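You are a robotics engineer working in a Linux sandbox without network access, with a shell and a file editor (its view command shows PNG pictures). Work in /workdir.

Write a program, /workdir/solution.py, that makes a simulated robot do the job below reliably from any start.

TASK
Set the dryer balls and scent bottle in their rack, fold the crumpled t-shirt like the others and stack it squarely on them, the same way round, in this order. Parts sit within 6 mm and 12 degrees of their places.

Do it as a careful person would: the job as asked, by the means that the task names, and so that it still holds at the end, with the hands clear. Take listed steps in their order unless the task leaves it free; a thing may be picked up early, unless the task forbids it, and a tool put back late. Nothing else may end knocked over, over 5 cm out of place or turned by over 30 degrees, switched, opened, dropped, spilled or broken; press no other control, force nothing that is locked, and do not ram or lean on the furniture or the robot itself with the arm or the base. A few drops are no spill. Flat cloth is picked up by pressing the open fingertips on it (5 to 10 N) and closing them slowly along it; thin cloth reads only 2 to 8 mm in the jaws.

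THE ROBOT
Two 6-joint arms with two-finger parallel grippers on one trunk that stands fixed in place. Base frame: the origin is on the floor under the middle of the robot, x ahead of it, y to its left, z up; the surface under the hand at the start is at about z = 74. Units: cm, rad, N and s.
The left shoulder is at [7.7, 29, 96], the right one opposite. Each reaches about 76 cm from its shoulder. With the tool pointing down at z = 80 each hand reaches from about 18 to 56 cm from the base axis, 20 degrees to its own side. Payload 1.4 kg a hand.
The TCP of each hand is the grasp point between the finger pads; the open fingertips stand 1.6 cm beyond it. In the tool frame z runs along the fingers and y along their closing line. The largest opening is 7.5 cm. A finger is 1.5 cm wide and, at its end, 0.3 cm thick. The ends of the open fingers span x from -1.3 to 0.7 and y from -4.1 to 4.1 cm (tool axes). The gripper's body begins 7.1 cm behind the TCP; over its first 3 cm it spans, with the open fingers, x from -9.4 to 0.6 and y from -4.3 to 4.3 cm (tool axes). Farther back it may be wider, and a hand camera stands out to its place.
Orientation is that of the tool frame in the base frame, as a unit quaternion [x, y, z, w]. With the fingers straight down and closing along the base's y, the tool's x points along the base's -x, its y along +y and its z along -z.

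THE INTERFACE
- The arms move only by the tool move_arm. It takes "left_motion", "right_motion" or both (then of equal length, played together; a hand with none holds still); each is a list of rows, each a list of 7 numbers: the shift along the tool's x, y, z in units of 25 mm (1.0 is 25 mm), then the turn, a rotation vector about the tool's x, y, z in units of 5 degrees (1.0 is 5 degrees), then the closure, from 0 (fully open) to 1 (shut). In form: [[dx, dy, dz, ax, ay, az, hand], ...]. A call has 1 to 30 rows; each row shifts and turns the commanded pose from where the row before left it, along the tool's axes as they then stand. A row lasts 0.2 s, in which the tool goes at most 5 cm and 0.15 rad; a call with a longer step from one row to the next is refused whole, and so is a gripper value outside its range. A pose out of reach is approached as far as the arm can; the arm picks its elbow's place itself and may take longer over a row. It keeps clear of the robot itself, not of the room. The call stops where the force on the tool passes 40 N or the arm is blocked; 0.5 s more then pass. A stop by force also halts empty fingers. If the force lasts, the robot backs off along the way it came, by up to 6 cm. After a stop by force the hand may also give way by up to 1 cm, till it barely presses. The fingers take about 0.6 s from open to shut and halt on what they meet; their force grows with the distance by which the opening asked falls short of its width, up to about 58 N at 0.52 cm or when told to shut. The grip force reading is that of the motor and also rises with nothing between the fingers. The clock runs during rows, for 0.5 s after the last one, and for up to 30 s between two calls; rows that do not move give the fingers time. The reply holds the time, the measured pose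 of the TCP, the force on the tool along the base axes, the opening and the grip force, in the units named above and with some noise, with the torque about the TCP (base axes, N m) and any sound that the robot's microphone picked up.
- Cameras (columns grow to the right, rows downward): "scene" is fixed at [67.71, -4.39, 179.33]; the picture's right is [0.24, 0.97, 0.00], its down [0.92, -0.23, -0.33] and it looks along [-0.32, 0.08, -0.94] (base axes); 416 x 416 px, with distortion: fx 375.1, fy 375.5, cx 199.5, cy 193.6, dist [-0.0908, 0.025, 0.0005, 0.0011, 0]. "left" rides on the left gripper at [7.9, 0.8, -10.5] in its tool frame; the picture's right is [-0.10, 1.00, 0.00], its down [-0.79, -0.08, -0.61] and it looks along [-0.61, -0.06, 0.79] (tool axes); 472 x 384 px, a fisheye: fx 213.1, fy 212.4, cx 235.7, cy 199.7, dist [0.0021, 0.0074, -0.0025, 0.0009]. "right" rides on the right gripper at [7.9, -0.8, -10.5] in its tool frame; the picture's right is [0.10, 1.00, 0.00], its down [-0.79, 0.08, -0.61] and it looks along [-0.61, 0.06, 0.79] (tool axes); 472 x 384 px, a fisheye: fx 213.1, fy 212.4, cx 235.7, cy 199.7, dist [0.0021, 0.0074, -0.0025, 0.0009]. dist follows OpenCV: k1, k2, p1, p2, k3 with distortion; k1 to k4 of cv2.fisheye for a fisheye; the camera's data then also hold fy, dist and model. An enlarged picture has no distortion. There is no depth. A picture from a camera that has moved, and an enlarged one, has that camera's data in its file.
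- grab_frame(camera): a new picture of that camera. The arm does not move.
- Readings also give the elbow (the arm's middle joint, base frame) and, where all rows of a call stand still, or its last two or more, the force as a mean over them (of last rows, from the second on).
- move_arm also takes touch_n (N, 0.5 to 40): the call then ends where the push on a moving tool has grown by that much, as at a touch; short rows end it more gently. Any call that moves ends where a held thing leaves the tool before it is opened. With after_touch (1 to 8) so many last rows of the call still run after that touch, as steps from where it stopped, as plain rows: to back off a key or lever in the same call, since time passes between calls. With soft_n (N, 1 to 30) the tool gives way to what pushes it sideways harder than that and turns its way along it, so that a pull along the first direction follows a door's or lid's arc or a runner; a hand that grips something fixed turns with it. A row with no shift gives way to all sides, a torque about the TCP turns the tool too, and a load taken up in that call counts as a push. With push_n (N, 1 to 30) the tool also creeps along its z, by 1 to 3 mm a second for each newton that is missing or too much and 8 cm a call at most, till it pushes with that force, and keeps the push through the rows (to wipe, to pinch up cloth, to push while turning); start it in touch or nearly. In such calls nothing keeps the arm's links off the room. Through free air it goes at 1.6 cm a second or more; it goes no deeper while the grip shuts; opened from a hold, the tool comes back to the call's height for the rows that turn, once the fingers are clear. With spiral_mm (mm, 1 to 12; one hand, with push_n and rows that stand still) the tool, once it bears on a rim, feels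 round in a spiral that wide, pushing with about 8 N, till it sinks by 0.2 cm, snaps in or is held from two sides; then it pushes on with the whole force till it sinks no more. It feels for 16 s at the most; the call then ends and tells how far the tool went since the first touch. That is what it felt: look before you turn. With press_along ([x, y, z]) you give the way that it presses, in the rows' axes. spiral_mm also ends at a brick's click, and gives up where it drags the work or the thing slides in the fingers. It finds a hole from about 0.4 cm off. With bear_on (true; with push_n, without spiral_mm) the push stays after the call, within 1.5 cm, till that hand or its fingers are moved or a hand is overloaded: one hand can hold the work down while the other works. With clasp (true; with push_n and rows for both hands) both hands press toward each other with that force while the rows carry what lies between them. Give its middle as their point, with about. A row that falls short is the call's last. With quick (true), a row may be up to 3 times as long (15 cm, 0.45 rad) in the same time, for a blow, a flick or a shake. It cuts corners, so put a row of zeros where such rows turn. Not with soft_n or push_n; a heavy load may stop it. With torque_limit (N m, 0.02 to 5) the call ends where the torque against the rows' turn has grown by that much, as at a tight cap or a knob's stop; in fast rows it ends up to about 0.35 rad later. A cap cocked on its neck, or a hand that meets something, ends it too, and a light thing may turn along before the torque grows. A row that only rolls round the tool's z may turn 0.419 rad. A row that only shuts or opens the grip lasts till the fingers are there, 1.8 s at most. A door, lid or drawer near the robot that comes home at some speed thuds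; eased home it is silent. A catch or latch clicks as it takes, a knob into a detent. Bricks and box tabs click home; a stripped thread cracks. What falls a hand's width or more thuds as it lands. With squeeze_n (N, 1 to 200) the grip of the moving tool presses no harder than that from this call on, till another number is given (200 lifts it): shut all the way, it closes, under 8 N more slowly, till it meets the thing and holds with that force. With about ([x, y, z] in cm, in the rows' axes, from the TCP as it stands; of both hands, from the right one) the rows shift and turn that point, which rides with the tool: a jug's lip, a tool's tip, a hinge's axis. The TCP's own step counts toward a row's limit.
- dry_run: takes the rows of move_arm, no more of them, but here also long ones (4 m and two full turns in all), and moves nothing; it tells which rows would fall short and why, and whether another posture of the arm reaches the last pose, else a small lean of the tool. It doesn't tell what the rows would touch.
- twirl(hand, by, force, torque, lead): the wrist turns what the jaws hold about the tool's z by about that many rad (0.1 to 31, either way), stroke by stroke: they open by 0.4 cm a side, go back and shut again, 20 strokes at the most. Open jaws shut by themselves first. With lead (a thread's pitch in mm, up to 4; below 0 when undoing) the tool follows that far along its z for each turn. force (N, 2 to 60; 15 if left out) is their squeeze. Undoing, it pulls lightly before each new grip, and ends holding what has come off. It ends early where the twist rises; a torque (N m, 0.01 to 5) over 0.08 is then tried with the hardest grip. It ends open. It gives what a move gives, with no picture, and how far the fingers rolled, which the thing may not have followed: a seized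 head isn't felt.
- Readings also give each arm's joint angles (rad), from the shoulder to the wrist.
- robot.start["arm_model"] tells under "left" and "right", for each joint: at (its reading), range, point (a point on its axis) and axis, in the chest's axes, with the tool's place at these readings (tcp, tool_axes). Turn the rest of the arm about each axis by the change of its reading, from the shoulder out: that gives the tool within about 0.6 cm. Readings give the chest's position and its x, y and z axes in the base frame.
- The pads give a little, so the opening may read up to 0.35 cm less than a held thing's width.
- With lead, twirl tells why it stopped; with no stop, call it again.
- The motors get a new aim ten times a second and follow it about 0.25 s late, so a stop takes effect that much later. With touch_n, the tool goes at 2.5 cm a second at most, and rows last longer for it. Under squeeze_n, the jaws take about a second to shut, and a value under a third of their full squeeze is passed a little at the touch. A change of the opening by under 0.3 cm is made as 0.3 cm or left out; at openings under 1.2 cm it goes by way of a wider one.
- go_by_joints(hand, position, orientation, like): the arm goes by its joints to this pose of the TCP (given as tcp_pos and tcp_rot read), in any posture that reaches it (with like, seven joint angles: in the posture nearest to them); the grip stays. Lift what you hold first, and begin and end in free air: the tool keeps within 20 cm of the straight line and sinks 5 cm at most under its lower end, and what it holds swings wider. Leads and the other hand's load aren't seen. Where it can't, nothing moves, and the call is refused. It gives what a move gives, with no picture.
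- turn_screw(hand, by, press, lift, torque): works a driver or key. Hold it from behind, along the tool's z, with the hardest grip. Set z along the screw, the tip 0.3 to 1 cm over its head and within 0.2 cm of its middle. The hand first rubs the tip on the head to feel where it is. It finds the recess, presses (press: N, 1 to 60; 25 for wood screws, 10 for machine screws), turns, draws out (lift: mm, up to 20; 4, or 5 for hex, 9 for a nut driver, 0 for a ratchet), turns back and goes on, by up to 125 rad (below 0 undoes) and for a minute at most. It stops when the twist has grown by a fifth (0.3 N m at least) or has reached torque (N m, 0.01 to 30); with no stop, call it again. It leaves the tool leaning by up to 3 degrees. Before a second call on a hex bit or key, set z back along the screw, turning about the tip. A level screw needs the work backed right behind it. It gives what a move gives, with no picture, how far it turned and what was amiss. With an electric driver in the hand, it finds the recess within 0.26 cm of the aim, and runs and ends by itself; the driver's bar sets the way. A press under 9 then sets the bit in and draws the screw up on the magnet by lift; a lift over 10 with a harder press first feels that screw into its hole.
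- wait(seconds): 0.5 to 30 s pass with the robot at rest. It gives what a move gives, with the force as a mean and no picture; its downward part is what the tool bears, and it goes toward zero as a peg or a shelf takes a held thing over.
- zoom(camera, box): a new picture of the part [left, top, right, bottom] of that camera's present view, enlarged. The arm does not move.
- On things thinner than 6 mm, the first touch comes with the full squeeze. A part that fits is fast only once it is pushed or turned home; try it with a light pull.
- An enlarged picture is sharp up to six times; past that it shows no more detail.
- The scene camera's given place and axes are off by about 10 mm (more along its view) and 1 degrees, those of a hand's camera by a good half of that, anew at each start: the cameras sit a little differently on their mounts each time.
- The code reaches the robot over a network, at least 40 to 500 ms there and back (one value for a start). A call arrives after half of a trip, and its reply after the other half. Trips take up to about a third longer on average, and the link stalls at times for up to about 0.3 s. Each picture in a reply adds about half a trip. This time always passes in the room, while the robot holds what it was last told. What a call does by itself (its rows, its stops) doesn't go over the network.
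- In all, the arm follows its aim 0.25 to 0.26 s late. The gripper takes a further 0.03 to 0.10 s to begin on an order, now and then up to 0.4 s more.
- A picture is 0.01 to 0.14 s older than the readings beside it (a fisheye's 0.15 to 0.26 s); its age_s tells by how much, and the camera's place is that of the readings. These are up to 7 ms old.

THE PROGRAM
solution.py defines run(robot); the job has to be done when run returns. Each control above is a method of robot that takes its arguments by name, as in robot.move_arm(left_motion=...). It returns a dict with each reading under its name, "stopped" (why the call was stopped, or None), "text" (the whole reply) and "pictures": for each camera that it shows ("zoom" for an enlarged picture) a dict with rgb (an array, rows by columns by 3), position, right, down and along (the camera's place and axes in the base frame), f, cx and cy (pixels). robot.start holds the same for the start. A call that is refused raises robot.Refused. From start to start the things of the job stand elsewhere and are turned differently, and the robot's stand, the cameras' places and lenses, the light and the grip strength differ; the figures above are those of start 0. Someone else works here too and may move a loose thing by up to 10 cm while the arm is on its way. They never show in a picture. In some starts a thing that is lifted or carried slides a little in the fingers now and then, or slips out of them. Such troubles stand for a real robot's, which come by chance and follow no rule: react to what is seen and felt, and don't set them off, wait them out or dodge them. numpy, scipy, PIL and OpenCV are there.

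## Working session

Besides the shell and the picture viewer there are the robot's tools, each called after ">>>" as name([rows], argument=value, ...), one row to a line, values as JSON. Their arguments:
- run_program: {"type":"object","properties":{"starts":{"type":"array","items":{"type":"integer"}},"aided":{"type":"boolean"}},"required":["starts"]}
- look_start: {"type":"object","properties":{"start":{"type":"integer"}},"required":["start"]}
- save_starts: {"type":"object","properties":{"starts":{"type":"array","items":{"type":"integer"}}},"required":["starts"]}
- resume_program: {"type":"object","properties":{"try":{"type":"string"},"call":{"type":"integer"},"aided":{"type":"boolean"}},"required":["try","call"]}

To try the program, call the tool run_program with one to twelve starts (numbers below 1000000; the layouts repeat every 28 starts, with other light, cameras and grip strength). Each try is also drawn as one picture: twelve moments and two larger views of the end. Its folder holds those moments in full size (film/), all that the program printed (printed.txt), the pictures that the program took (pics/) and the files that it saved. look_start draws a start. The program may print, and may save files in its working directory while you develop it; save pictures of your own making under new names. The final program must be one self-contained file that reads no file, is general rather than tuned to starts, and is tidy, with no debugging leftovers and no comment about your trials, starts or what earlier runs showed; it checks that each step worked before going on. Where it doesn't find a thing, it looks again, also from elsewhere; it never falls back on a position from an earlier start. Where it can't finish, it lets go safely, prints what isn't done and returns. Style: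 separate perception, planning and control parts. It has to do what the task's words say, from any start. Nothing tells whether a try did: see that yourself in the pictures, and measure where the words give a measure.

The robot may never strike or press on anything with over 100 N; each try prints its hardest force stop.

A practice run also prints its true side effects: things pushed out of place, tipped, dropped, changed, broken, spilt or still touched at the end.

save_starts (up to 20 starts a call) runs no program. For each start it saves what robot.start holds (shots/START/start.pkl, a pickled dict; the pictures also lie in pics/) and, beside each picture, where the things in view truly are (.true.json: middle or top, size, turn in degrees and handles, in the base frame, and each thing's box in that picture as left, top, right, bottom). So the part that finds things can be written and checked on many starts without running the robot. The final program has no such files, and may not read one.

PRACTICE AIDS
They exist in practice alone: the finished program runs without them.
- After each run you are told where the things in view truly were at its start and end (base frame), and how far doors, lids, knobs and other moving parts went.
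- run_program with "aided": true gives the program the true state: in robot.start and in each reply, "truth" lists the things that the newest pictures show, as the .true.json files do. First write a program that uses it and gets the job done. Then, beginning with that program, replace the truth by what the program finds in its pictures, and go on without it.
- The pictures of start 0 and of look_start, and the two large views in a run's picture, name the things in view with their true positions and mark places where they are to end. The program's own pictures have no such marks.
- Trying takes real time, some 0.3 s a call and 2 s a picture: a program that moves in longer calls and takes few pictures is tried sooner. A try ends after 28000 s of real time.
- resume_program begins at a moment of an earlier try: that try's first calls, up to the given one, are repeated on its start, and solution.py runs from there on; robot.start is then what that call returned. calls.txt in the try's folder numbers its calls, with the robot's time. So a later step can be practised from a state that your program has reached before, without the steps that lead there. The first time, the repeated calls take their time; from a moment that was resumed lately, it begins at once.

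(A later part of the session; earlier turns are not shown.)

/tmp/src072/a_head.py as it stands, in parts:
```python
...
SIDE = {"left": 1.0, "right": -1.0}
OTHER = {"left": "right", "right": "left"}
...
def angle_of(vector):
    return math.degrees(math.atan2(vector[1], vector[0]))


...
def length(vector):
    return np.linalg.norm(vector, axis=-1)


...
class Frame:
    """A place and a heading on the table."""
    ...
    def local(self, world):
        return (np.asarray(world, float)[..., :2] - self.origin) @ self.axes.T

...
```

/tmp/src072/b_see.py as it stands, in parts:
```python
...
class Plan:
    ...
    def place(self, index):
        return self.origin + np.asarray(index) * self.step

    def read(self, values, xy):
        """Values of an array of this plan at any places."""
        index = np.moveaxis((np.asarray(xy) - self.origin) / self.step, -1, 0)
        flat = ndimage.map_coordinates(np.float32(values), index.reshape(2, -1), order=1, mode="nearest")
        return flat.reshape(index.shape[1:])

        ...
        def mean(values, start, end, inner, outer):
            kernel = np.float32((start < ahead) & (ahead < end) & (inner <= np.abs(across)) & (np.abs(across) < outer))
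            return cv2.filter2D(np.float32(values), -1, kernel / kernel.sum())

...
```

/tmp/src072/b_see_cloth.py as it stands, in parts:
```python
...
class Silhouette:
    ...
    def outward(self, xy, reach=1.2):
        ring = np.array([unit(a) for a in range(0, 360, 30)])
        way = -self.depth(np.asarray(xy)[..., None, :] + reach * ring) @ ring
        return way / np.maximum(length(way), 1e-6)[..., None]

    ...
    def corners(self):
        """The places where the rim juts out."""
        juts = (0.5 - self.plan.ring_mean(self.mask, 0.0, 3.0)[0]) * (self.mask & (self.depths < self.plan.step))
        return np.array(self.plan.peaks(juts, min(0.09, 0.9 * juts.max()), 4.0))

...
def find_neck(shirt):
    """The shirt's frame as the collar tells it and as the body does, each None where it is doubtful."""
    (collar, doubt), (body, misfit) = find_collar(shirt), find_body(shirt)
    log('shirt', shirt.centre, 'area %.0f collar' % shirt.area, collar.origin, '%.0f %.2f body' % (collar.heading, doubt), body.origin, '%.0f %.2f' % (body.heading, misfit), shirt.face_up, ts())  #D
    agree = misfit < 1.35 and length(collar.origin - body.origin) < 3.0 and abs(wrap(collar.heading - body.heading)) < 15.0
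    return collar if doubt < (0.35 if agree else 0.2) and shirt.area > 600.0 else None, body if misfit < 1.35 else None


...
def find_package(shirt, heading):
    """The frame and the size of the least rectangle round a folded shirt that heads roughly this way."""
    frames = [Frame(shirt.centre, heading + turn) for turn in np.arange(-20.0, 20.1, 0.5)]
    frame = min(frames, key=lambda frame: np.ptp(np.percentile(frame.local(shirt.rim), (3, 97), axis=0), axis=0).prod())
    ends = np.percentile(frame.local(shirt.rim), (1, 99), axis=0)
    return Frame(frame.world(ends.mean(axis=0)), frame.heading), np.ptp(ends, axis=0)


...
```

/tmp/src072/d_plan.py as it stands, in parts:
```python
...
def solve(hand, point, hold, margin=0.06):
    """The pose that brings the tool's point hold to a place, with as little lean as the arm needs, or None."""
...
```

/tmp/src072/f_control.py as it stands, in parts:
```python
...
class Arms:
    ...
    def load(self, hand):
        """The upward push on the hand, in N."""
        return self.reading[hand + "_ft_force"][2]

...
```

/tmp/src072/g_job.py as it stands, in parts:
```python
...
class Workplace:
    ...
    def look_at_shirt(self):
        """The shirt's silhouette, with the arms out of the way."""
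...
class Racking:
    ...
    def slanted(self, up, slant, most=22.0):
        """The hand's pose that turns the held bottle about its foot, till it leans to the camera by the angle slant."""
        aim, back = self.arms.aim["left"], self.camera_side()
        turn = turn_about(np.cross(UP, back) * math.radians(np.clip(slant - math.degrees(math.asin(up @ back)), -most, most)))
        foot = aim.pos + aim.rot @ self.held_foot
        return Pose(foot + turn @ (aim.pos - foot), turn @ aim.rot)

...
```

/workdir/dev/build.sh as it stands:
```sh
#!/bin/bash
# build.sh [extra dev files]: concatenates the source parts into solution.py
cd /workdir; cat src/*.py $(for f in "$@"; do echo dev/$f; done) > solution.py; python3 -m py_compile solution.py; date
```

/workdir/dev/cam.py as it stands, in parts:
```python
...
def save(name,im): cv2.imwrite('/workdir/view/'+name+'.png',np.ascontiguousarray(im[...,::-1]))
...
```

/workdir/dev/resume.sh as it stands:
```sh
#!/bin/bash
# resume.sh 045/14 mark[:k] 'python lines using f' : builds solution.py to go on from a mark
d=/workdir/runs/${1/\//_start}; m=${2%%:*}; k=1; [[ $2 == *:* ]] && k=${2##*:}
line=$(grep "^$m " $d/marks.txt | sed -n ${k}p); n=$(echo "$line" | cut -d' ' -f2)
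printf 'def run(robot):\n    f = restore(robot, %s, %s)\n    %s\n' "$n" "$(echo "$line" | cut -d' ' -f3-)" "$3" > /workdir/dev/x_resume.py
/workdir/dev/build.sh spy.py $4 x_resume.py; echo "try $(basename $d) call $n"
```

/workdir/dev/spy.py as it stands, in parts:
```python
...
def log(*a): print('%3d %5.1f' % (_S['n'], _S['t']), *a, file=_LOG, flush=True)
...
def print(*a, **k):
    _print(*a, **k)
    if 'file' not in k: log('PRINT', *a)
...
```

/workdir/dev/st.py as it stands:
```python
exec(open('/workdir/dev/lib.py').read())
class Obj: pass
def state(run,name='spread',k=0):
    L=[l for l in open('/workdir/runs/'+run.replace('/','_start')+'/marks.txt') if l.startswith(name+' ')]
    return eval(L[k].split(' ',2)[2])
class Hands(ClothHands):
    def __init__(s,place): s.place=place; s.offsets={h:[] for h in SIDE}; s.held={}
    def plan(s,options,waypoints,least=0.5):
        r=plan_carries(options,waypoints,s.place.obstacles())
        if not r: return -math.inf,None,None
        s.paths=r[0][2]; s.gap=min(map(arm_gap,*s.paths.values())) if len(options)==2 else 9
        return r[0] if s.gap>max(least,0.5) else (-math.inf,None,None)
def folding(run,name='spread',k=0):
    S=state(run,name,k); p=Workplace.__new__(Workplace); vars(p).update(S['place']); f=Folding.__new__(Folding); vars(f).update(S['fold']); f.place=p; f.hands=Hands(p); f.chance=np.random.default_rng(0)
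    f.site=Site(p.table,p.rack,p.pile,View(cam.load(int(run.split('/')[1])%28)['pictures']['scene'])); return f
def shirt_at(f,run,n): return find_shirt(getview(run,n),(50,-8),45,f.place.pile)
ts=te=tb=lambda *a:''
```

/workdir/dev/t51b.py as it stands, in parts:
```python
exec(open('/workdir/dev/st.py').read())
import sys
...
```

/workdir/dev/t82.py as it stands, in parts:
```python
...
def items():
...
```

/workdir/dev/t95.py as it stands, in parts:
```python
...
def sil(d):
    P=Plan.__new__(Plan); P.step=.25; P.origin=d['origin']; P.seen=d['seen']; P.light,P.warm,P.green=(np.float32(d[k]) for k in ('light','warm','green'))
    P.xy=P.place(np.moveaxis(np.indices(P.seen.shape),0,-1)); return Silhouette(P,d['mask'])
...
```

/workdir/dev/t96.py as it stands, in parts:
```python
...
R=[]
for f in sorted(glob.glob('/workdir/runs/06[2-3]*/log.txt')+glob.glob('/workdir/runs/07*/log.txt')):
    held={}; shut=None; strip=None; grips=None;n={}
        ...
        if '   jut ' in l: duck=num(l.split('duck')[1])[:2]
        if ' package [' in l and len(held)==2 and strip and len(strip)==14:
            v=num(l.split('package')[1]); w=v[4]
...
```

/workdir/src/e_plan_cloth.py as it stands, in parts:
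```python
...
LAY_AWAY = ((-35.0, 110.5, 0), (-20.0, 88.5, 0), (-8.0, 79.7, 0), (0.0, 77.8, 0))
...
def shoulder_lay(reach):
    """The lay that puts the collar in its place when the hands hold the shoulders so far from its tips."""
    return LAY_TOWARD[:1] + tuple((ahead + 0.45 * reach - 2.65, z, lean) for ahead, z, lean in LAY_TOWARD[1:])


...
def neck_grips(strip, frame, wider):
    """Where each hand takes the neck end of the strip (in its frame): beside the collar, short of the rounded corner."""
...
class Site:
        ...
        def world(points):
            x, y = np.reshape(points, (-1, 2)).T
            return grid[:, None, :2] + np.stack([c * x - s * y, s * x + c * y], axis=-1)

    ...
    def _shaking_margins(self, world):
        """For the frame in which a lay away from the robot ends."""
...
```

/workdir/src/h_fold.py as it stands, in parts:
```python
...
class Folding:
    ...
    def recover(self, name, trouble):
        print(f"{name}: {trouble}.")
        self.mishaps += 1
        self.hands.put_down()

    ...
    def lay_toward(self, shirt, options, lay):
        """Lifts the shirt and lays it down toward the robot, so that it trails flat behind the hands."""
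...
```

```bash
cd /workdir; cat > dev/t99.py <<'EOF'
exec(open('/workdir/dev/st.py').read())
from multiprocessing import Pool
class Got(Exception): pass
def job(r):
    f=folding(r,'stack'); f.mishaps=0; out=[]
    def pinch(shirt,p,*a): raise Got({h:(q.spot[:2].round().tolist(),int(q.yaw),q.tilt) for h,q in p.items()})
    f.hands.pinch=pinch
    l=[l for l in open('/workdir/runs/'+r.replace('/','_start')+'/log.txt') if ' package [' in l][0]
    shirt=shirt_at(f,r,int(l.split()[0])); package,size=find_package(shirt,f.frame.heading)
    neck = Frame(package.world((size[0] / 2, package.local(shirt.print_centre)[1])), package.heading + 180)
    for wider in (-0.6,0,0.8):
        grips = neck_grips(shirt, neck, wider); t=time.time()
        options = {hand: f.options(hand, neck.world(grips[OTHER[hand]]), package.heading, 30) for hand in SIDE}
        f.hands.gap=None
        try: g=f.lay_toward(shirt, options, shoulder_lay(3.0))
        except Got as e: g=e.args[0]
        out.append('%s %s %s gap %s %.0fs'%(r,wider,g,f.hands.gap,time.time()-t))
    return '\n'.join(out)
with Pool(2) as p:
    for o in p.imap(job,['072/1003','072/1007','072/1011','072/1005']): print(o)
EOF
time python dev/t99.py
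```

```text
072/1003 -0.6 {'left': ([56.0, -0.0], -62, 31), 'right': ([58.0, -12.0], -102, -24)} gap 1.162623567147215 1s
072/1003 0 {'left': ([56.0, 0.0], -52, 31), 'right': ([58.0, -12.0], -102, -24)} gap 0.9546955517678875 0s
072/1003 0.8 {'left': ([56.0, 1.0], -52, 31), 'right': ([58.0, -13.0], -102, -24)} gap 2.6203175371580887 0s
072/1007 -0.6 {'left': ([56.0, -2.0], -73, 38), 'right': ([58.0, -13.0], -103, -12)} gap 0.7052712926691123 1s
072/1007 0 {'left': ([56.0, -1.0], -53, 31), 'right': ([57.0, -14.0], -93, -24)} gap 0.764904311198332 0s
072/1007 0.8 {'left': ([55.0, -1.0], -63, 31), 'right': ([57.0, -15.0], -93, -24)} gap 0.6811359758613222 0s
072/1011 -0.6 False gap None 0s
072/1011 0 False gap None 0s
072/1011 0.8 False gap None 0s
072/1005 -0.6 {'left': ([60.0, 3.0], -60, 38), 'right': ([59.0, -8.0], -100, -38)} gap 1.6548951614175023 0s
072/1005 0 {'left': ([59.0, 4.0], -70, 41), 'right': ([59.0, -9.0], -100, -38)} gap 1.3740734058247794 0s
072/1005 0.8 {'left': ([59.0, 5.0], -70, 38), 'right': ([59.0, -10.0], -100, -38)} gap 2.600912207096331 0s
real	0m5.282s
user	0m8.248s
sys	0m0.618s
```

```bash
cd /workdir; cat > dev/x_neck.py <<'EOF'


def neck_test(f, wider):
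    shirt = f.place.look_at_shirt()
    package, size = find_package(shirt, f.frame.heading)
    neck = Frame(package.world((size[0] / 2, package.local(shirt.print_centre)[1])), package.heading + 180)
    grips = neck_grips(shirt, neck, wider)
    options = {hand: f.options(hand, neck.world(grips[OTHER[hand]]), package.heading, 30) for hand in SIDE}
    try:
        log('RESULT', f.lay_toward(shirt, options, shoulder_lay(3.0)))
    except Trouble as trouble:
        f.recover('neck', trouble)
    shirt = f.place.look_at_shirt()
    find_neck(shirt)
EOF
bash dev/resume.sh 072/1007 stack 'neck_test(f, 0.0)' x_neck.py
```

```text
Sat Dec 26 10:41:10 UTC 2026
try 072_start1007 call 352
```

>>> resume_program(try="072_start1007", call=352)

```text
start 1007: the program ran to its end; ended at 587 s after 61 calls; force stops 0; side effects: none; picture: runs/073_start1007/film.png
truly, at the start (base frame, cm): wooden ball rack middle [48.5, 25.6, 74.9], turned -22.0 degrees; wool dryer ball middle [31.8, 29.6, 76.6], turned -75.0 degrees; wool dryer ball middle [25.6, 3.3, 76.6], turned -100.0 degrees; wool dryer ball middle [51.3, 1.3, 76.6], turned -164.0 degrees; wool dryer ball middle [20.6, -22.0, 76.6], turned 104.0 degrees; wool dryer ball middle [42.7, 5.1, 76.6], turned -13.0 degrees; wool dryer ball middle [28.2, -5.1, 76.6], turned -26.0 degrees; scent bottle middle [29.6, -24.8, 77.2], turned 77.0 degrees; teal t-shirt middle [43.9, -19.7, 76.2], its own corners (two of the hem, then the upper outer ends) [[38.7, -21.7, 74.3], [44.4, -19.1, 74.2], [46.8, -26.0, 74.1], [40.2, -7.9, 74.2]], the middle of its top edge [48.7, -16.4, 74.2], 22% lying open
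truly, at the end (base frame, cm): wooden ball rack middle [48.5, 25.6, 74.9], turned -23.0 degrees; wool dryer ball middle [48.3, 16.5, 77.5], turned -169.0 degrees; wool dryer ball middle [47.0, 31.0, 77.5], turned -72.0 degrees; wool dryer ball middle [44.6, 25.0, 77.5], turned -180.0 degrees; wool dryer ball middle [42.2, 19.0, 77.5], turned 137.0 degrees; wool dryer ball middle [53.2, 28.4, 77.5], turned -23.0 degrees; wool dryer ball middle [50.7, 22.5, 77.5], turned 95.0 degrees; scent bottle middle [52.4, 34.8, 77.7], turned 125.0 degrees; teal t-shirt middle [45.4, -9.5, 75.6], its own corners (two of the hem, then the upper outer ends) [[53.6, -7.3, 75.0], [51.8, -12.5, 75.5], [42.7, -14.6, 75.1], [42.2, -5.6, 75.2]], the middle of its top edge [57.7, -8.0, 74.2], 27% lying open; folded teal t-shirt middle [45.7, -53.5, 77.1], turned -85.0 degrees; folded teal t-shirt middle [45.7, -52.9, 75.0], turned -87.0 degrees; wooden tray middle [35.0, 73.0, 75.1], turned -90.0 degrees
neck: the left hand holds no cloth.
```

```bash
cd /workdir; cat runs/073_start1007/log.txt | cut -c1-220; ls runs/073_start1007/pics; tail -30 runs/073_start1007/calls.txt | cut -c1-160
```

```text
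355 509.7    site [ 33.5 -34.5  60. ] [-0.3]
355 509.7    site [ 64. -12.   0.] [1.2]
355 509.7    site [70. -9.  5.] [1.1]
355 509.7    site [64.  -4.5 32. ] [-2.4]
355 509.7    site [64. -6. 24.] [-1.3]
355 509.7    site [ 61. -12. -32.] [-4.4]
355 509.7    site [ 62.5  -9.  -24. ] [-2.9]
359 516.3    gap 0.5 margin 1.3
359 516.3   pinch {'left': (array([55.6, -1.2]), -73, 38, 0.1), 'right': (array([ 57., -14.]), -93, -31, 0.5)}
361 523.0    sight left [55.6 -1.2] guess [-0.2  0.4  0. ] offset [-0.5 -3.2 -0. ] 0.93
362 523.0    sight right [ 57. -14.] guess [-1.1  1.1  0. ] offset [-0.3  1.6  1.4] 1.00
367 530.1    press {'left': 'r60 2.6/7 3.7/8', 'right': 'r54 0.9/3 1.2/3s 1.6/6'}
368 530.1    miss left [-1.1  2.2 -0. ] 0.92 z 75.2
369 530.1    miss right [-0.4 -1.1 -0. ] 1.00 z 74.2
377 539.2    press {'left': 'r58 -0.3/-2 0.6/0 1.4/4 1.8/5', 'right': 'r53 1.1/2 1.0/1s 1.2/2s 1.6/4'}
378 539.2    miss left [ 0.1  1.1 -0. ] 1.00 z 75.2
379 539.2    miss right [-0.1  0.2  0. ] 1.00 z 74.3
387 548.3    press {'left': 'r58 0.7/0 1.0/2s 1.0/2s 1.6/5'}
388 548.3    miss left [0.1 0.6 0. ] 0.81 z 75.0
389 554.6    shut [0.0, 0.24]
398 563.5    press {'left': 'r57 -0.4/-1 0.6/-0 1.0/2s 1.5/4 1.8/6'}
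399 563.5    miss left [ 0.1 -0.1  0. ] 0.83 z 75.0
400 569.8    shut [0.0]
406 575.8    press {'left': 'r56 1.4/6 2.4/7'}
407 575.8    miss left [ 0.1 -0.1  0. ] 1.00 z 75.1
408 578.6    shut [0.0]
408 578.6 PRINT neck: the left hand holds no cloth.
413 586.3 shirt [ 47.2 -11. ] area 404 collar [59.3 -8.5] 184 0.29 body [48.  -0.2] 267 2.54 True 
398_scene.json
398_scene.png
399_scene.json
399_scene.png
401_scene.json
401_scene.png
402_zoom.json
402_zoom.png
405_left.json
405_left.png
406_right.json
406_right.png
412_left.json
412_left.png
413_right.json
413_right.png
422_left.json
422_left.png
423_right.json
423_right.png
433_left.json
433_left.png
444_left.json
444_left.png
453_left.json
453_left.png
458_scene.json
458_scene.png
459_zoom.json
459_zoom.png
384 545.8 s move_arm
385 546.6 s move_arm
386 547.5 s move_arm
387 548.3 s move_arm
388 548.8 s grab_frame
389 554.6 s move_arm
390 555.6 s move_arm
391 557.0 s move_arm
392 557.8 s move_arm
393 558.7 s move_arm
394 560.1 s move_arm
395 560.9 s move_arm
396 561.8 s move_arm
397 562.6 s move_arm
398 563.5 s move_arm
399 564.0 s grab_frame
400 569.8 s move_arm
401 570.8 s move_arm
402 571.7 s move_arm
403 572.7 s move_arm
404 573.5 s move_arm
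405 575.0 s move_arm
406 575.8 s move_arm
407 576.4 s grab_frame
408 578.6 s move_arm
409 579.6 s move_arm
410 580.6 s move_arm
411 586.3 s move_arm
412 586.4 s grab_frame
413 586.7 s zoom
```

```bash
cd /workdir; ls -l --time-style=full-iso solution.py runs/073_start1007/{log.txt,solution.py,film.png,calls.txt} runs/073_start1007/pics/{398_scene,459_zoom}.png; ls -ld --time-style=full-iso runs/072_start10*/film.png; uptime; nproc
```

```text
-rw-r--r-- 1 agent agent    8532 1970-01-01 00:00:00.000000000 +0000 runs/073_start1007/calls.txt
-rw-r--r-- 1 agent agent 1081692 1970-01-01 00:00:00.000000000 +0000 runs/073_start1007/film.png
-rw-r--r-- 1 agent agent    1566 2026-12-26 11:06:17.566982369 +0000 runs/073_start1007/log.txt
-rw-r--r-- 1 agent agent  258465 1970-01-01 00:00:00.000000000 +0000 runs/073_start1007/pics/398_scene.png
-rw-r--r-- 1 agent agent  229898 1970-01-01 00:00:00.000000000 +0000 runs/073_start1007/pics/459_zoom.png
-rw-r--r-- 1 agent agent  176325 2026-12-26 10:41:56.019048005 +0000 runs/073_start1007/solution.py
-rw-r--r-- 1 agent agent  176325 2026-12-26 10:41:10.007050072 +0000 solution.py
-rw-r--r-- 1 agent agent 1070456 1970-01-01 00:00:00.000000000 +0000 runs/072_start1000/film.png
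-rw-r--r-- 1 agent agent 1003905 1970-01-01 00:00:00.000000000 +0000 runs/072_start1001/film.png
-rw-r--r-- 1 agent agent 1085797 1970-01-01 00:00:00.000000000 +0000 runs/072_start1002/film.png
-rw-r--r-- 1 agent agent  994408 1970-01-01 00:00:00.000000000 +0000 runs/072_start1003/film.png
-rw-r--r-- 1 agent agent 1058838 1970-01-01 00:00:00.000000000 +0000 runs/072_start1004/film.png
-rw-r--r-- 1 agent agent  932599 1970-01-01 00:00:00.000000000 +0000 runs/072_start1005/film.png
-rw-r--r-- 1 agent agent 1036018 1970-01-01 00:00:00.000000000 +0000 runs/072_start1006/film.png
-rw-r--r-- 1 agent agent 1038867 1970-01-01 00:00:00.000000000 +0000 runs/072_start1007/film.png
-rw-r--r-- 1 agent agent 1107115 1970-01-01 00:00:00.000000000 +0000 runs/072_start1008/film.png
-rw-r--r-- 1 agent agent 1001160 1970-01-01 00:00:00.000000000 +0000 runs/072_start1009/film.png
-rw-r--r-- 1 agent agent 1113922 1970-01-01 00:00:00.000000000 +0000 runs/072_start1010/film.png
-rw-r--r-- 1 agent agent  977891 1970-01-01 00:00:00.000000000 +0000 runs/072_start1011/film.png
 11:07:38 up 20:01,  0 users,  load average: 0.08, 0.03, 0.03
2
```

```bash
cd /workdir; for d in runs/072_start* runs/071_start* runs/070_start*; do echo $d $(date -r $d/solution.py +%H:%M:%S) $(date -r $d/log.txt +%H:%M:%S) $(tail -1 $d/calls.txt | cut -c1-16); done
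```

```text
runs/072_start1000 08:28:48 08:52:23 352 579.9 s zoom
runs/072_start1001 08:28:17 08:51:40 339 537.9 s zoom
runs/072_start1002 08:28:50 09:39:54 779 1228.1 s zoo
runs/072_start1003 08:28:48 10:13:35 1020 1867.9 s zo
runs/072_start1004 08:28:16 09:01:50 424 731.4 s zoom
runs/072_start1005 08:28:16 08:51:24 344 569.0 s zoom
runs/072_start1006 08:28:16 08:50:07 330 467.7 s zoom
runs/072_start1007 08:28:51 10:14:52 1325 2002.6 s mo
runs/072_start1008 08:28:51 10:10:40 1344 2001.4 s mo
runs/072_start1009 08:28:16 08:50:01 351 502.1 s zoom
runs/072_start1010 08:28:52 08:48:41 326 499.3 s zoom
runs/072_start1011 08:28:16 10:25:36 1385 1996.4 s zo
runs/071_start116 06:54:25 07:25:34 666 772.7 s grab
runs/071_start120 06:53:53 06:55:01 28 43.7 s go_by_
runs/071_start147 06:54:20 08:06:33 945 1493.8 s zoo
runs/071_start159 06:54:23 07:20:33 315 544.5 s zoom
runs/071_start164 06:53:52 07:42:51 1184 1500.3 s mo
runs/071_start169 06:54:19 07:20:12 374 554.9 s zoom
runs/071_start174 06:53:54 08:09:30 849 1501.0 s mov
runs/071_start188 06:53:53 08:01:59 812 1356.2 s zoo
runs/071_start195 06:53:55 07:21:36 345 566.3 s zoom
runs/071_start204 06:53:52 07:31:44 943 1051.1 s gra
runs/071_start234 06:54:23 07:20:29 362 515.9 s zoom
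runs/071_start36 06:54:22 07:18:24 335 553.0 s zoom
runs/070_start*date: 'runs/070_start*/solution.py': No such file or directory
date: 'runs/070_start*/log.txt': No such file or directory
tail: cannot open 'runs/070_start*/calls.txt' for reading: No such file or directory
```

```bash
cd /workdir; cat > dev/t100.py <<'EOF'
exec(open('/workdir/dev/t95.py').read().split("if __name__")[0])
from multiprocessing import Pool
def feats(d):
    if d['own'] is None: return []
    m=re.search(r'area (\d+) collar \[(.*?)\] (-?\d+) ([\d.]+) body \[(.*?)\] (-?\d+) ([\d.]+)',d['line'])
    if not m or float(m[7])<1.0: return []
    s=sil(d); C=s.corners(); P=s.plan; out=[]; pts=np.vstack([d['own'],d['neck']])[:,:2]
    light=cv2.GaussianBlur(P.light,(0,0),.7); lines=np.clip(ndimage.grey_closing(light,size=(5,5))-light,0,.25)*(s.depths>.6)
    for c in C:
        dist=length(pts-c)-np.array([0,0,2,2,3]); lab=dist.argmin() if dist.min()<4.5 else 5
        r=length(P.xy-c); o=s.outward(c,2.5)
        fill=[s.mask[r<k].mean() for k in (2,4,7,11,16)]
        tex=[lines[(r>=a)&(r<b)&(s.depths>.6)].mean() if ((r>=a)&(r<b)&(s.depths>.6)).any() else 0 for a,b in ((0,4),(4,8),(8,13),(13,18))]
        near=np.sort(length(C-c))[1] if len(C)>1 else 30
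        out.append([hash(d['run'])%5,lab,s.face_up,length(c-s.print_centre) if s.face_up else 0,length(c-s.centre),*fill,*tex,near,length(c-np.array(m[2].split(),float)),(c-s.centre)[0],len(C),s.area])
    return out
with Pool(2) as p: X=np.array(sum(p.map(feats,D,8),[]),float)
np.save('/tmp/corners.npy',X); y=X[:,1]<2
print(X.shape,np.bincount(X[:,1].astype(int)))
from scipy.stats import rankdata
def auc(v,y): r=rankdata(v); return (r[y].mean()-(y.sum()+1)/2)/(~y).sum()
names='duck centre f2 f4 f7 f11 f16 t0 t4 t8 t13 near collar x n area'.split(); up=X[:,2]>0
for k,n in enumerate(names): print(n,'%.2f up %.2f'%(auc(X[:,3+k],y),auc(X[up,3+k],y[up])))
for a,b in ((0,12),(12,16),(16,20),(20,24),(24,28),(28,50)):
    s=up&(X[:,3]>=a)&(X[:,3]<b); print(a,b,s.sum(),'%.2f'%y[s].mean())
EOF
time python dev/t100.py
cat > dev/t101.py <<'EOF'
exec(open('/workdir/dev/st.py').read())
for r in ['072/%d'%s for s in (1000,1005,1007,1009,1011)]:
    S=folding(r).site
    for g in S.slanted[1]+S.slanted[-1]+S.for_lay[LAY_AWAY][:1]:
        print(r,g.origin,g.heading,np.array([t.min() for t in S._shaking_margins(lambda p:g.world(np.reshape(p,(-1,2)))[None])]).round(1))
EOF
python dev/t101.py
```

```text
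(1598, 19) [116 119 308 282 282 491]
duck 0.56 up 0.86
centre 0.65 up 0.63
f2 0.42 up 0.40
f4 0.36 up 0.38
f7 0.33 up 0.37
f11 0.35 up 0.38
f16 0.36 up 0.37
t0 0.46 up 0.41
t4 0.42 up 0.39
t8 0.36 up 0.40
t13 0.48 up 0.44
near 0.75 up 0.71
collar 0.58 up 0.56
x 0.47 up 0.37
n 0.46 up 0.49
area 0.47 up 0.49
0 12 25 0.00
12 16 58 0.00
16 20 145 0.04
20 24 105 0.11
24 28 80 0.46
28 50 45 0.51
072/1000 [ 64.  -13.5] 32.0 [ 5.   2.7 11.2 -0.1 11.   0.   0.2 18.6]
072/1000 [ 64.  -13.5] 24.0 [ 4.1  3.7 10.3  2.5  9.7 -0.1  2.4 14.1]
072/1000 [62.5 10.5] -32.0 [-4.2  2.6  9.7  1.4  1.6 17.1 13.8 -1.5]
072/1000 [ 62.5 -13.5] -24.0 [-1.9 17.9  8.8  4.  -1.8 12.6 18.1 -1.6]
072/1000 [ 65.5 -15. ] 5.0 [ 3.7  5.4 11.9  7.7  3.3  4.1  6.4  7.2]
072/1005 [64. -9.] 32.0 [ 2.4 11.1 11.2  5.6 13.1  0.  -0.1 18.6]
072/1005 [65.5 -7.5] 24.0 [ 3.4 12.1 11.8  6.7 10.9  1.4  0.6 15.6]
072/1005 [62.5 -7.5] -32.0 [-1.3 30.1  9.7  7.1 -2.1 17.1 19.7 -1.5]
072/1005 [64.  -7.5] -24.0 [ 0.2 26.  10.3  8.2 -1.1 14.1 16.2 -0.1]
072/1005 [65.5 -7.5] 5.0 [ 6.6 15.6 11.9 13.4  6.2  4.1  6.3  7.2]
072/1007 [ 64. -12.] 32.0 [ 3.4 13.3 11.2  0.9 11.7  0.   0.2 18.6]
072/1007 [ 65.5 -10.5] 24.0 [ 4.5 15.8 11.8  2.   9.7  1.4  0.8 15.6]
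072/1007 [ 61.  -10.5] -32.0 [-0.6 17.6  8.2  3.9 -1.7 15.6 21.5 -3. ]
072/1007 [64. -9.] -24.0 [ 0.6 16.5 10.3  3.5 -1.6 14.1 16.4 -0.1]
072/1007 [ 65.5 -13.5] 5.0 [ 5.  17.1 11.9  8.7  3.9  4.1  6.5  7.2]
072/1009 [64. -6.] 32.0 [ 3.2 19.7  4.4 15.1 14.4  0.  -0.4 18.6]
072/1009 [65.5 -6. ] 24.0 [ 4.4 19.8  5.  16.2 11.4  1.4  0.4 15.6]
072/1009 [62.5 -6. ] -32.0 [ 0.1 38.4  2.9 16.6 -1.6 17.1 19.4 -1.5]
072/1009 [64. -6.] -24.0 [ 1.5 34.5  3.5 17.7 -0.6 14.1 16.  -0.1]
072/1009 [67.  -7.5] 5.0 [ 6.6 22.2  6.7 21.4  4.7  5.6  4.8  8.7]
072/1011 [64. -9.] 32.0 [ 5.7  5.7  4.2 15.1 13.1  0.  -0.1 18.6]
072/1011 [ 65.5 -10.5] 24.0 [ 4.5  6.2  4.8 16.2  9.7  1.4  0.8 15.6]
072/1011 [62.5 -6. ] -32.0 [-1.1 15.2  2.7 16.6 -1.6 17.1 19.4 -1.5]
072/1011 [64. -9.] -24.0 [-1.1 17.3  3.3 17.7 -1.6 14.1 16.4 -0.1]
072/1011 [ 65.5 -10.5] 5.0 [ 5.7  8.1  4.9 22.9  5.1  4.1  6.4  7.2]
real	0m10.877s
user	0m17.510s
sys	0m0.997s
```

```bash
cd /workdir; cat > dev/t102.py <<'EOF'
import numpy as np, itertools
from scipy.stats import rankdata
from scipy.optimize import minimize
np.set_printoptions(precision=3,suppress=True,linewidth=200)
X=np.load('/tmp/corners.npy'); y=X[:,1]<2; up=X[:,2]
N=dict(zip('duck centre f2 f4 f7 f11 f16 t0 t4 t8 t13 near collar x n area'.split(),X[:,3:].T))
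N['duck']=up*np.clip(N['duck']-22,-8,5); N['near']=np.minimum(N['near'],16); N['collar']=np.minimum(N['collar'],25); N['up']=up
def auc(v,y): r=rankdata(v); return (r[y].mean()-(y.sum()+1)/2)/(~y).sum()
def fit(A,y):
    w=np.zeros(A.shape[1])
    for _ in range(12):
        p=1/(1+np.exp(-A@w)); w-=np.linalg.solve((A.T*(p*(1-p)))@A+.5*np.eye(len(w)),A.T@(p-y)+.5*w)
    return w
def cv(names):
    A=np.column_stack([(N[n]-N[n].mean())/N[n].std() for n in names]+[np.ones(len(y))]); s=np.zeros(len(y))
    for k in range(5): t=X[:,0]==k; s[t]=A[t]@fit(A[~t],y[~t])
    return s,fit(A,y)
state=np.unique(X[:,-1]+1e-3*X[:,-2],return_inverse=True)[1]
ch=[]
for _ in range(7):
    b=max((n for n in N if n not in ch),key=lambda n:auc(cv(ch+[n])[0],y)); ch.append(b); s,w=cv(ch)
    top=[y[state==k][s[state==k].argmax()] for k in np.unique(state)]; has=[y[state==k].any() for k in np.unique(state)]
    raw=w[:-1]/[N[n].std() for n in ch]
    print(ch,'auc %.3f dn %.3f top1 %.2f of %.2f'%(auc(s,y),auc(s[up==0],y[up==0]),np.mean(top),np.mean(has)),raw,'%.2f'%(w[-1]-raw@[N[n].mean() for n in ch]))
EOF
python dev/t102.py
```

```text
['near'] auc 0.727 dn 0.745 top1 0.30 of 0.60 [0.27] -5.33
['near', 't8'] auc 0.797 dn 0.823 top1 0.31 of 0.60 [  0.284 -67.081] -3.80
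['near', 't8', 'duck'] auc 0.834 dn 0.822 top1 0.36 of 0.60 [  0.255 -64.194   0.328] -3.54
['near', 't8', 'duck', 'f11'] auc 0.839 dn 0.836 top1 0.40 of 0.60 [  0.221 -77.343   0.297  -6.318] -0.78
['near', 't8', 'duck', 'f11', 't0'] auc 0.840 dn 0.834 top1 0.40 of 0.60 [  0.224 -69.895   0.298  -6.677  -8.489] -0.58
['near', 't8', 'duck', 'f11', 't0', 'area'] auc 0.841 dn 0.832 top1 0.40 of 0.60 [  0.22  -75.208   0.3    -6.535  -7.789  -0.001] 0.90
['near', 't8', 'duck', 'f11', 't0', 'area', 'centre'] auc 0.843 dn 0.834 top1 0.41 of 0.60 [  0.223 -75.704   0.291  -2.138  -8.338  -0.003   0.136] -1.95
```

```bash
cd /workdir; time python dev/t95.py
```

```text
-- 3 area 771 >1050: 0.00 recognised 0.00
-H 17 area 1033 >1050: 0.53 recognised 0.53
-N 1 area 692 >1050: 0.00 recognised 0.00
-S 17 area 819 >1050: 0.06 recognised 0.18
HH 22 area 1105 >1050: 0.64 recognised 0.73
HN 1 area 957 >1050: 0.00 recognised 0.00
HSdiag 17 area 1125 >1050: 0.65 recognised 0.65
HSsame 3 area 833 >1050: 0.33 recognised 0.33
NN 1 area 900 >1050: 0.00 recognised 1.00
NS 36 area 965 >1050: 0.17 recognised 0.17
SS 2 area 962 >1050: 0.00 recognised 0.00
{'n': 120, 'HH': np.int64(64), 'HS': np.int64(97), 'N': np.int64(69), 'any': np.int64(98), 'SS': np.int64(69)}
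[[ 57.5 -25.   75.7]
 [ 56.1 -38.2  74.2]
 [ 34.8 -18.1  74.1]
 [ 65.8  10.9  75. ]] [40.9  3.7 74.2]
real	0m4.183s
user	0m3.840s
sys	0m0.443s
```

```bash
cd /workdir; cat > dev/t103.py <<'EOF'
exec(open('/workdir/dev/t95.py').read().split("if __name__")[0])
from multiprocessing import Pool
def hem_chances(shirt, corners):
    plan=shirt.plan
    light = cv2.GaussianBlur(plan.light, (0, 0), 0.7)
    seams = np.clip(ndimage.grey_closing(light, size=(5, 5)) - light, 0.0, 0.25); odds=[]
    for corner in corners:
        far = length(plan.xy - corner)
        ring=(np.abs(far - 10.5) < 2.5) & (shirt.depths > 0.6)
        odds.append(0.22 * np.sort(np.append(length(corners - corner), 16.0))[1] - 77.0 * seams[ring].sum()/max(ring.sum(),1) - 6.3 * shirt.mask[far < 11.0].mean()
                    + 0.3 * shirt.face_up * np.clip(length(corner - shirt.print_centre) - 22.0, -8.0, 5.0) - 0.8)
    return 1/(1+np.exp(-np.array(odds)))
def job(d):
    if d['own'] is None: return None
    m=re.search(r'area (\d+) collar \[(.*?)\] (-?\d+) ([\d.]+) body \[(.*?)\] (-?\d+) ([\d.]+)',d['line'])
    if not m or float(m[7])<1.35 or float(m[4])<.2: return None
    s=sil(d); C=s.corners(); C=C[np.argsort([angle_of(c-s.centre) for c in C])]; p=hem_chances(s,C); pts=np.vstack([d['own'],d['neck']])[:,:2]
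    dist=length(pts[None]-C[:,None])-np.array([0,0,2,2,3]); H=(dist.argmin(1)<2)&(dist.min(1)<4.5); rng=np.random.default_rng(0); out=[]
    for w in (0,2,4,8):
        R=[]
        for _ in range(20):
            P=[(skip+rng.uniform(0,1.2)+.035*(C[k]+C[k-skip])[0]-w*(p[k]+p[k-skip]),k,k-skip) for skip in (1,2) for k in range(len(C)) if skip<len(C)
               and 14<length(C[k]-C[k-skip])<42 and abs(C[k,1]-C[k-skip,1])>.45*length(C[k]-C[k-skip]) and max(C[k,0],C[k-skip,0])<66]
            if P: _,a,b=min(P); R.append((H[a]|H[b],H[a]&H[b],(C[a,0]+C[b,0])/2))
        if not R: return None
        out.append(np.mean(R,0))
    return out
with Pool(2) as p: R=np.array([r for r in p.map(job,D,8) if r])
print(len(R)); print(R.mean(0))
EOF
time python dev/t103.py
```

```text
138
[[ 0.45  0.17 43.7 ]
 [ 0.47  0.17 43.88]
 [ 0.49  0.18 44.16]
 [ 0.5   0.18 44.43]]
real	0m6.558s
user	0m10.968s
sys	0m0.768s
```

```bash
cd /workdir; python - <<'EOF'
import re,glob,numpy as np
R=[]
for f in sorted(glob.glob('runs/06[1-3]*/log.txt')+glob.glob('runs/07[12]*/log.txt')):
    d=None
    for l in open(f):
        m=re.search(r'jut ([\d.]+) duck \[(.*?)\](?: creases (\d+))?',l)
        if m: d=[float(m[1]),*map(float,m[2].split()),float(m[3] or 0)]
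        m=re.search(r'package \[.*size \[(.*?)\] fill ([\d.]+)',l)
        if m and d: R.append([*map(float,m[1].split()),float(m[2]),*d,int(f[5:8])])
R=np.array(R); np.set_printoptions(precision=2,suppress=True,linewidth=200)
print(len(R),'len wid fill jut duckx ducky creases'); print(np.percentile(R,(5,16,50,84,95),axis=0))
N=R[R[:,-1]>=63]; print(len(N)); print(np.percentile(N,(5,16,50,84,95),axis=0)); print(np.sort(N[:,1])); print(np.sort(N[:,5])); print(np.sort(N[:,6])); print(np.corrcoef(N[:,1],N[:,5])[0,1])
EOF
```

```text
68 len wid fill jut duckx ducky creases
[[21.54 16.64  0.84  0.24 -5.1  -0.96  0.   61.  ]
 [21.97 17.5   0.88  0.47 -4.6  -0.3   0.   62.  ]
 [22.65 18.7   0.9   0.7  -4.    0.55  0.   63.  ]
 [23.2  19.93  0.91  0.9  -3.34  1.63  3.28 72.  ]
 [23.57 20.82  0.93  1.1  -2.74  2.2   8.   72.  ]]
37
[[21.64 17.    0.86  0.2  -5.14 -0.96  0.   63.  ]
 [22.   17.96  0.88  0.48 -4.62 -0.3   0.   63.  ]
 [22.7  19.2   0.9   0.7  -3.9   0.8   0.   71.  ]
 [23.22 20.32  0.92  0.92 -3.08  1.72  7.24 72.  ]
 [23.52 21.08  0.93  1.12 -2.7   2.14 11.   72.  ]]
[15.3 16.6 17.1 17.2 17.4 17.5 18.1 18.1 18.2 18.2 18.3 18.3 18.4 18.4 18.7 18.8 18.9 19.1 19.2 19.3 19.3 19.4 19.4 19.4 19.4 19.8 19.8 19.8 19.9 20.3 20.3 20.4 20.5 20.5 21.  21.4 22.5]
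[-2.1 -1.2 -0.9 -0.6 -0.4 -0.3 -0.3 -0.3 -0.1 -0.1  0.1  0.1  0.1  0.2  0.2  0.4  0.5  0.5  0.8  0.9  0.9  0.9  1.1  1.1  1.1  1.1  1.3  1.3  1.6  1.6  1.7  1.8  1.8  1.9  2.1  2.3  3.4]
[ 0.  0.  0.  0.  0.  0.  0.  0.  0.  0.  0.  0.  0.  0.  0.  0.  0.  0.  0.  0.  1.  2.  2.  2.  2.  3.  4.  4.  4.  4.  7.  8.  8.  8. 10. 15. 25.]
0.09131918923058625
```

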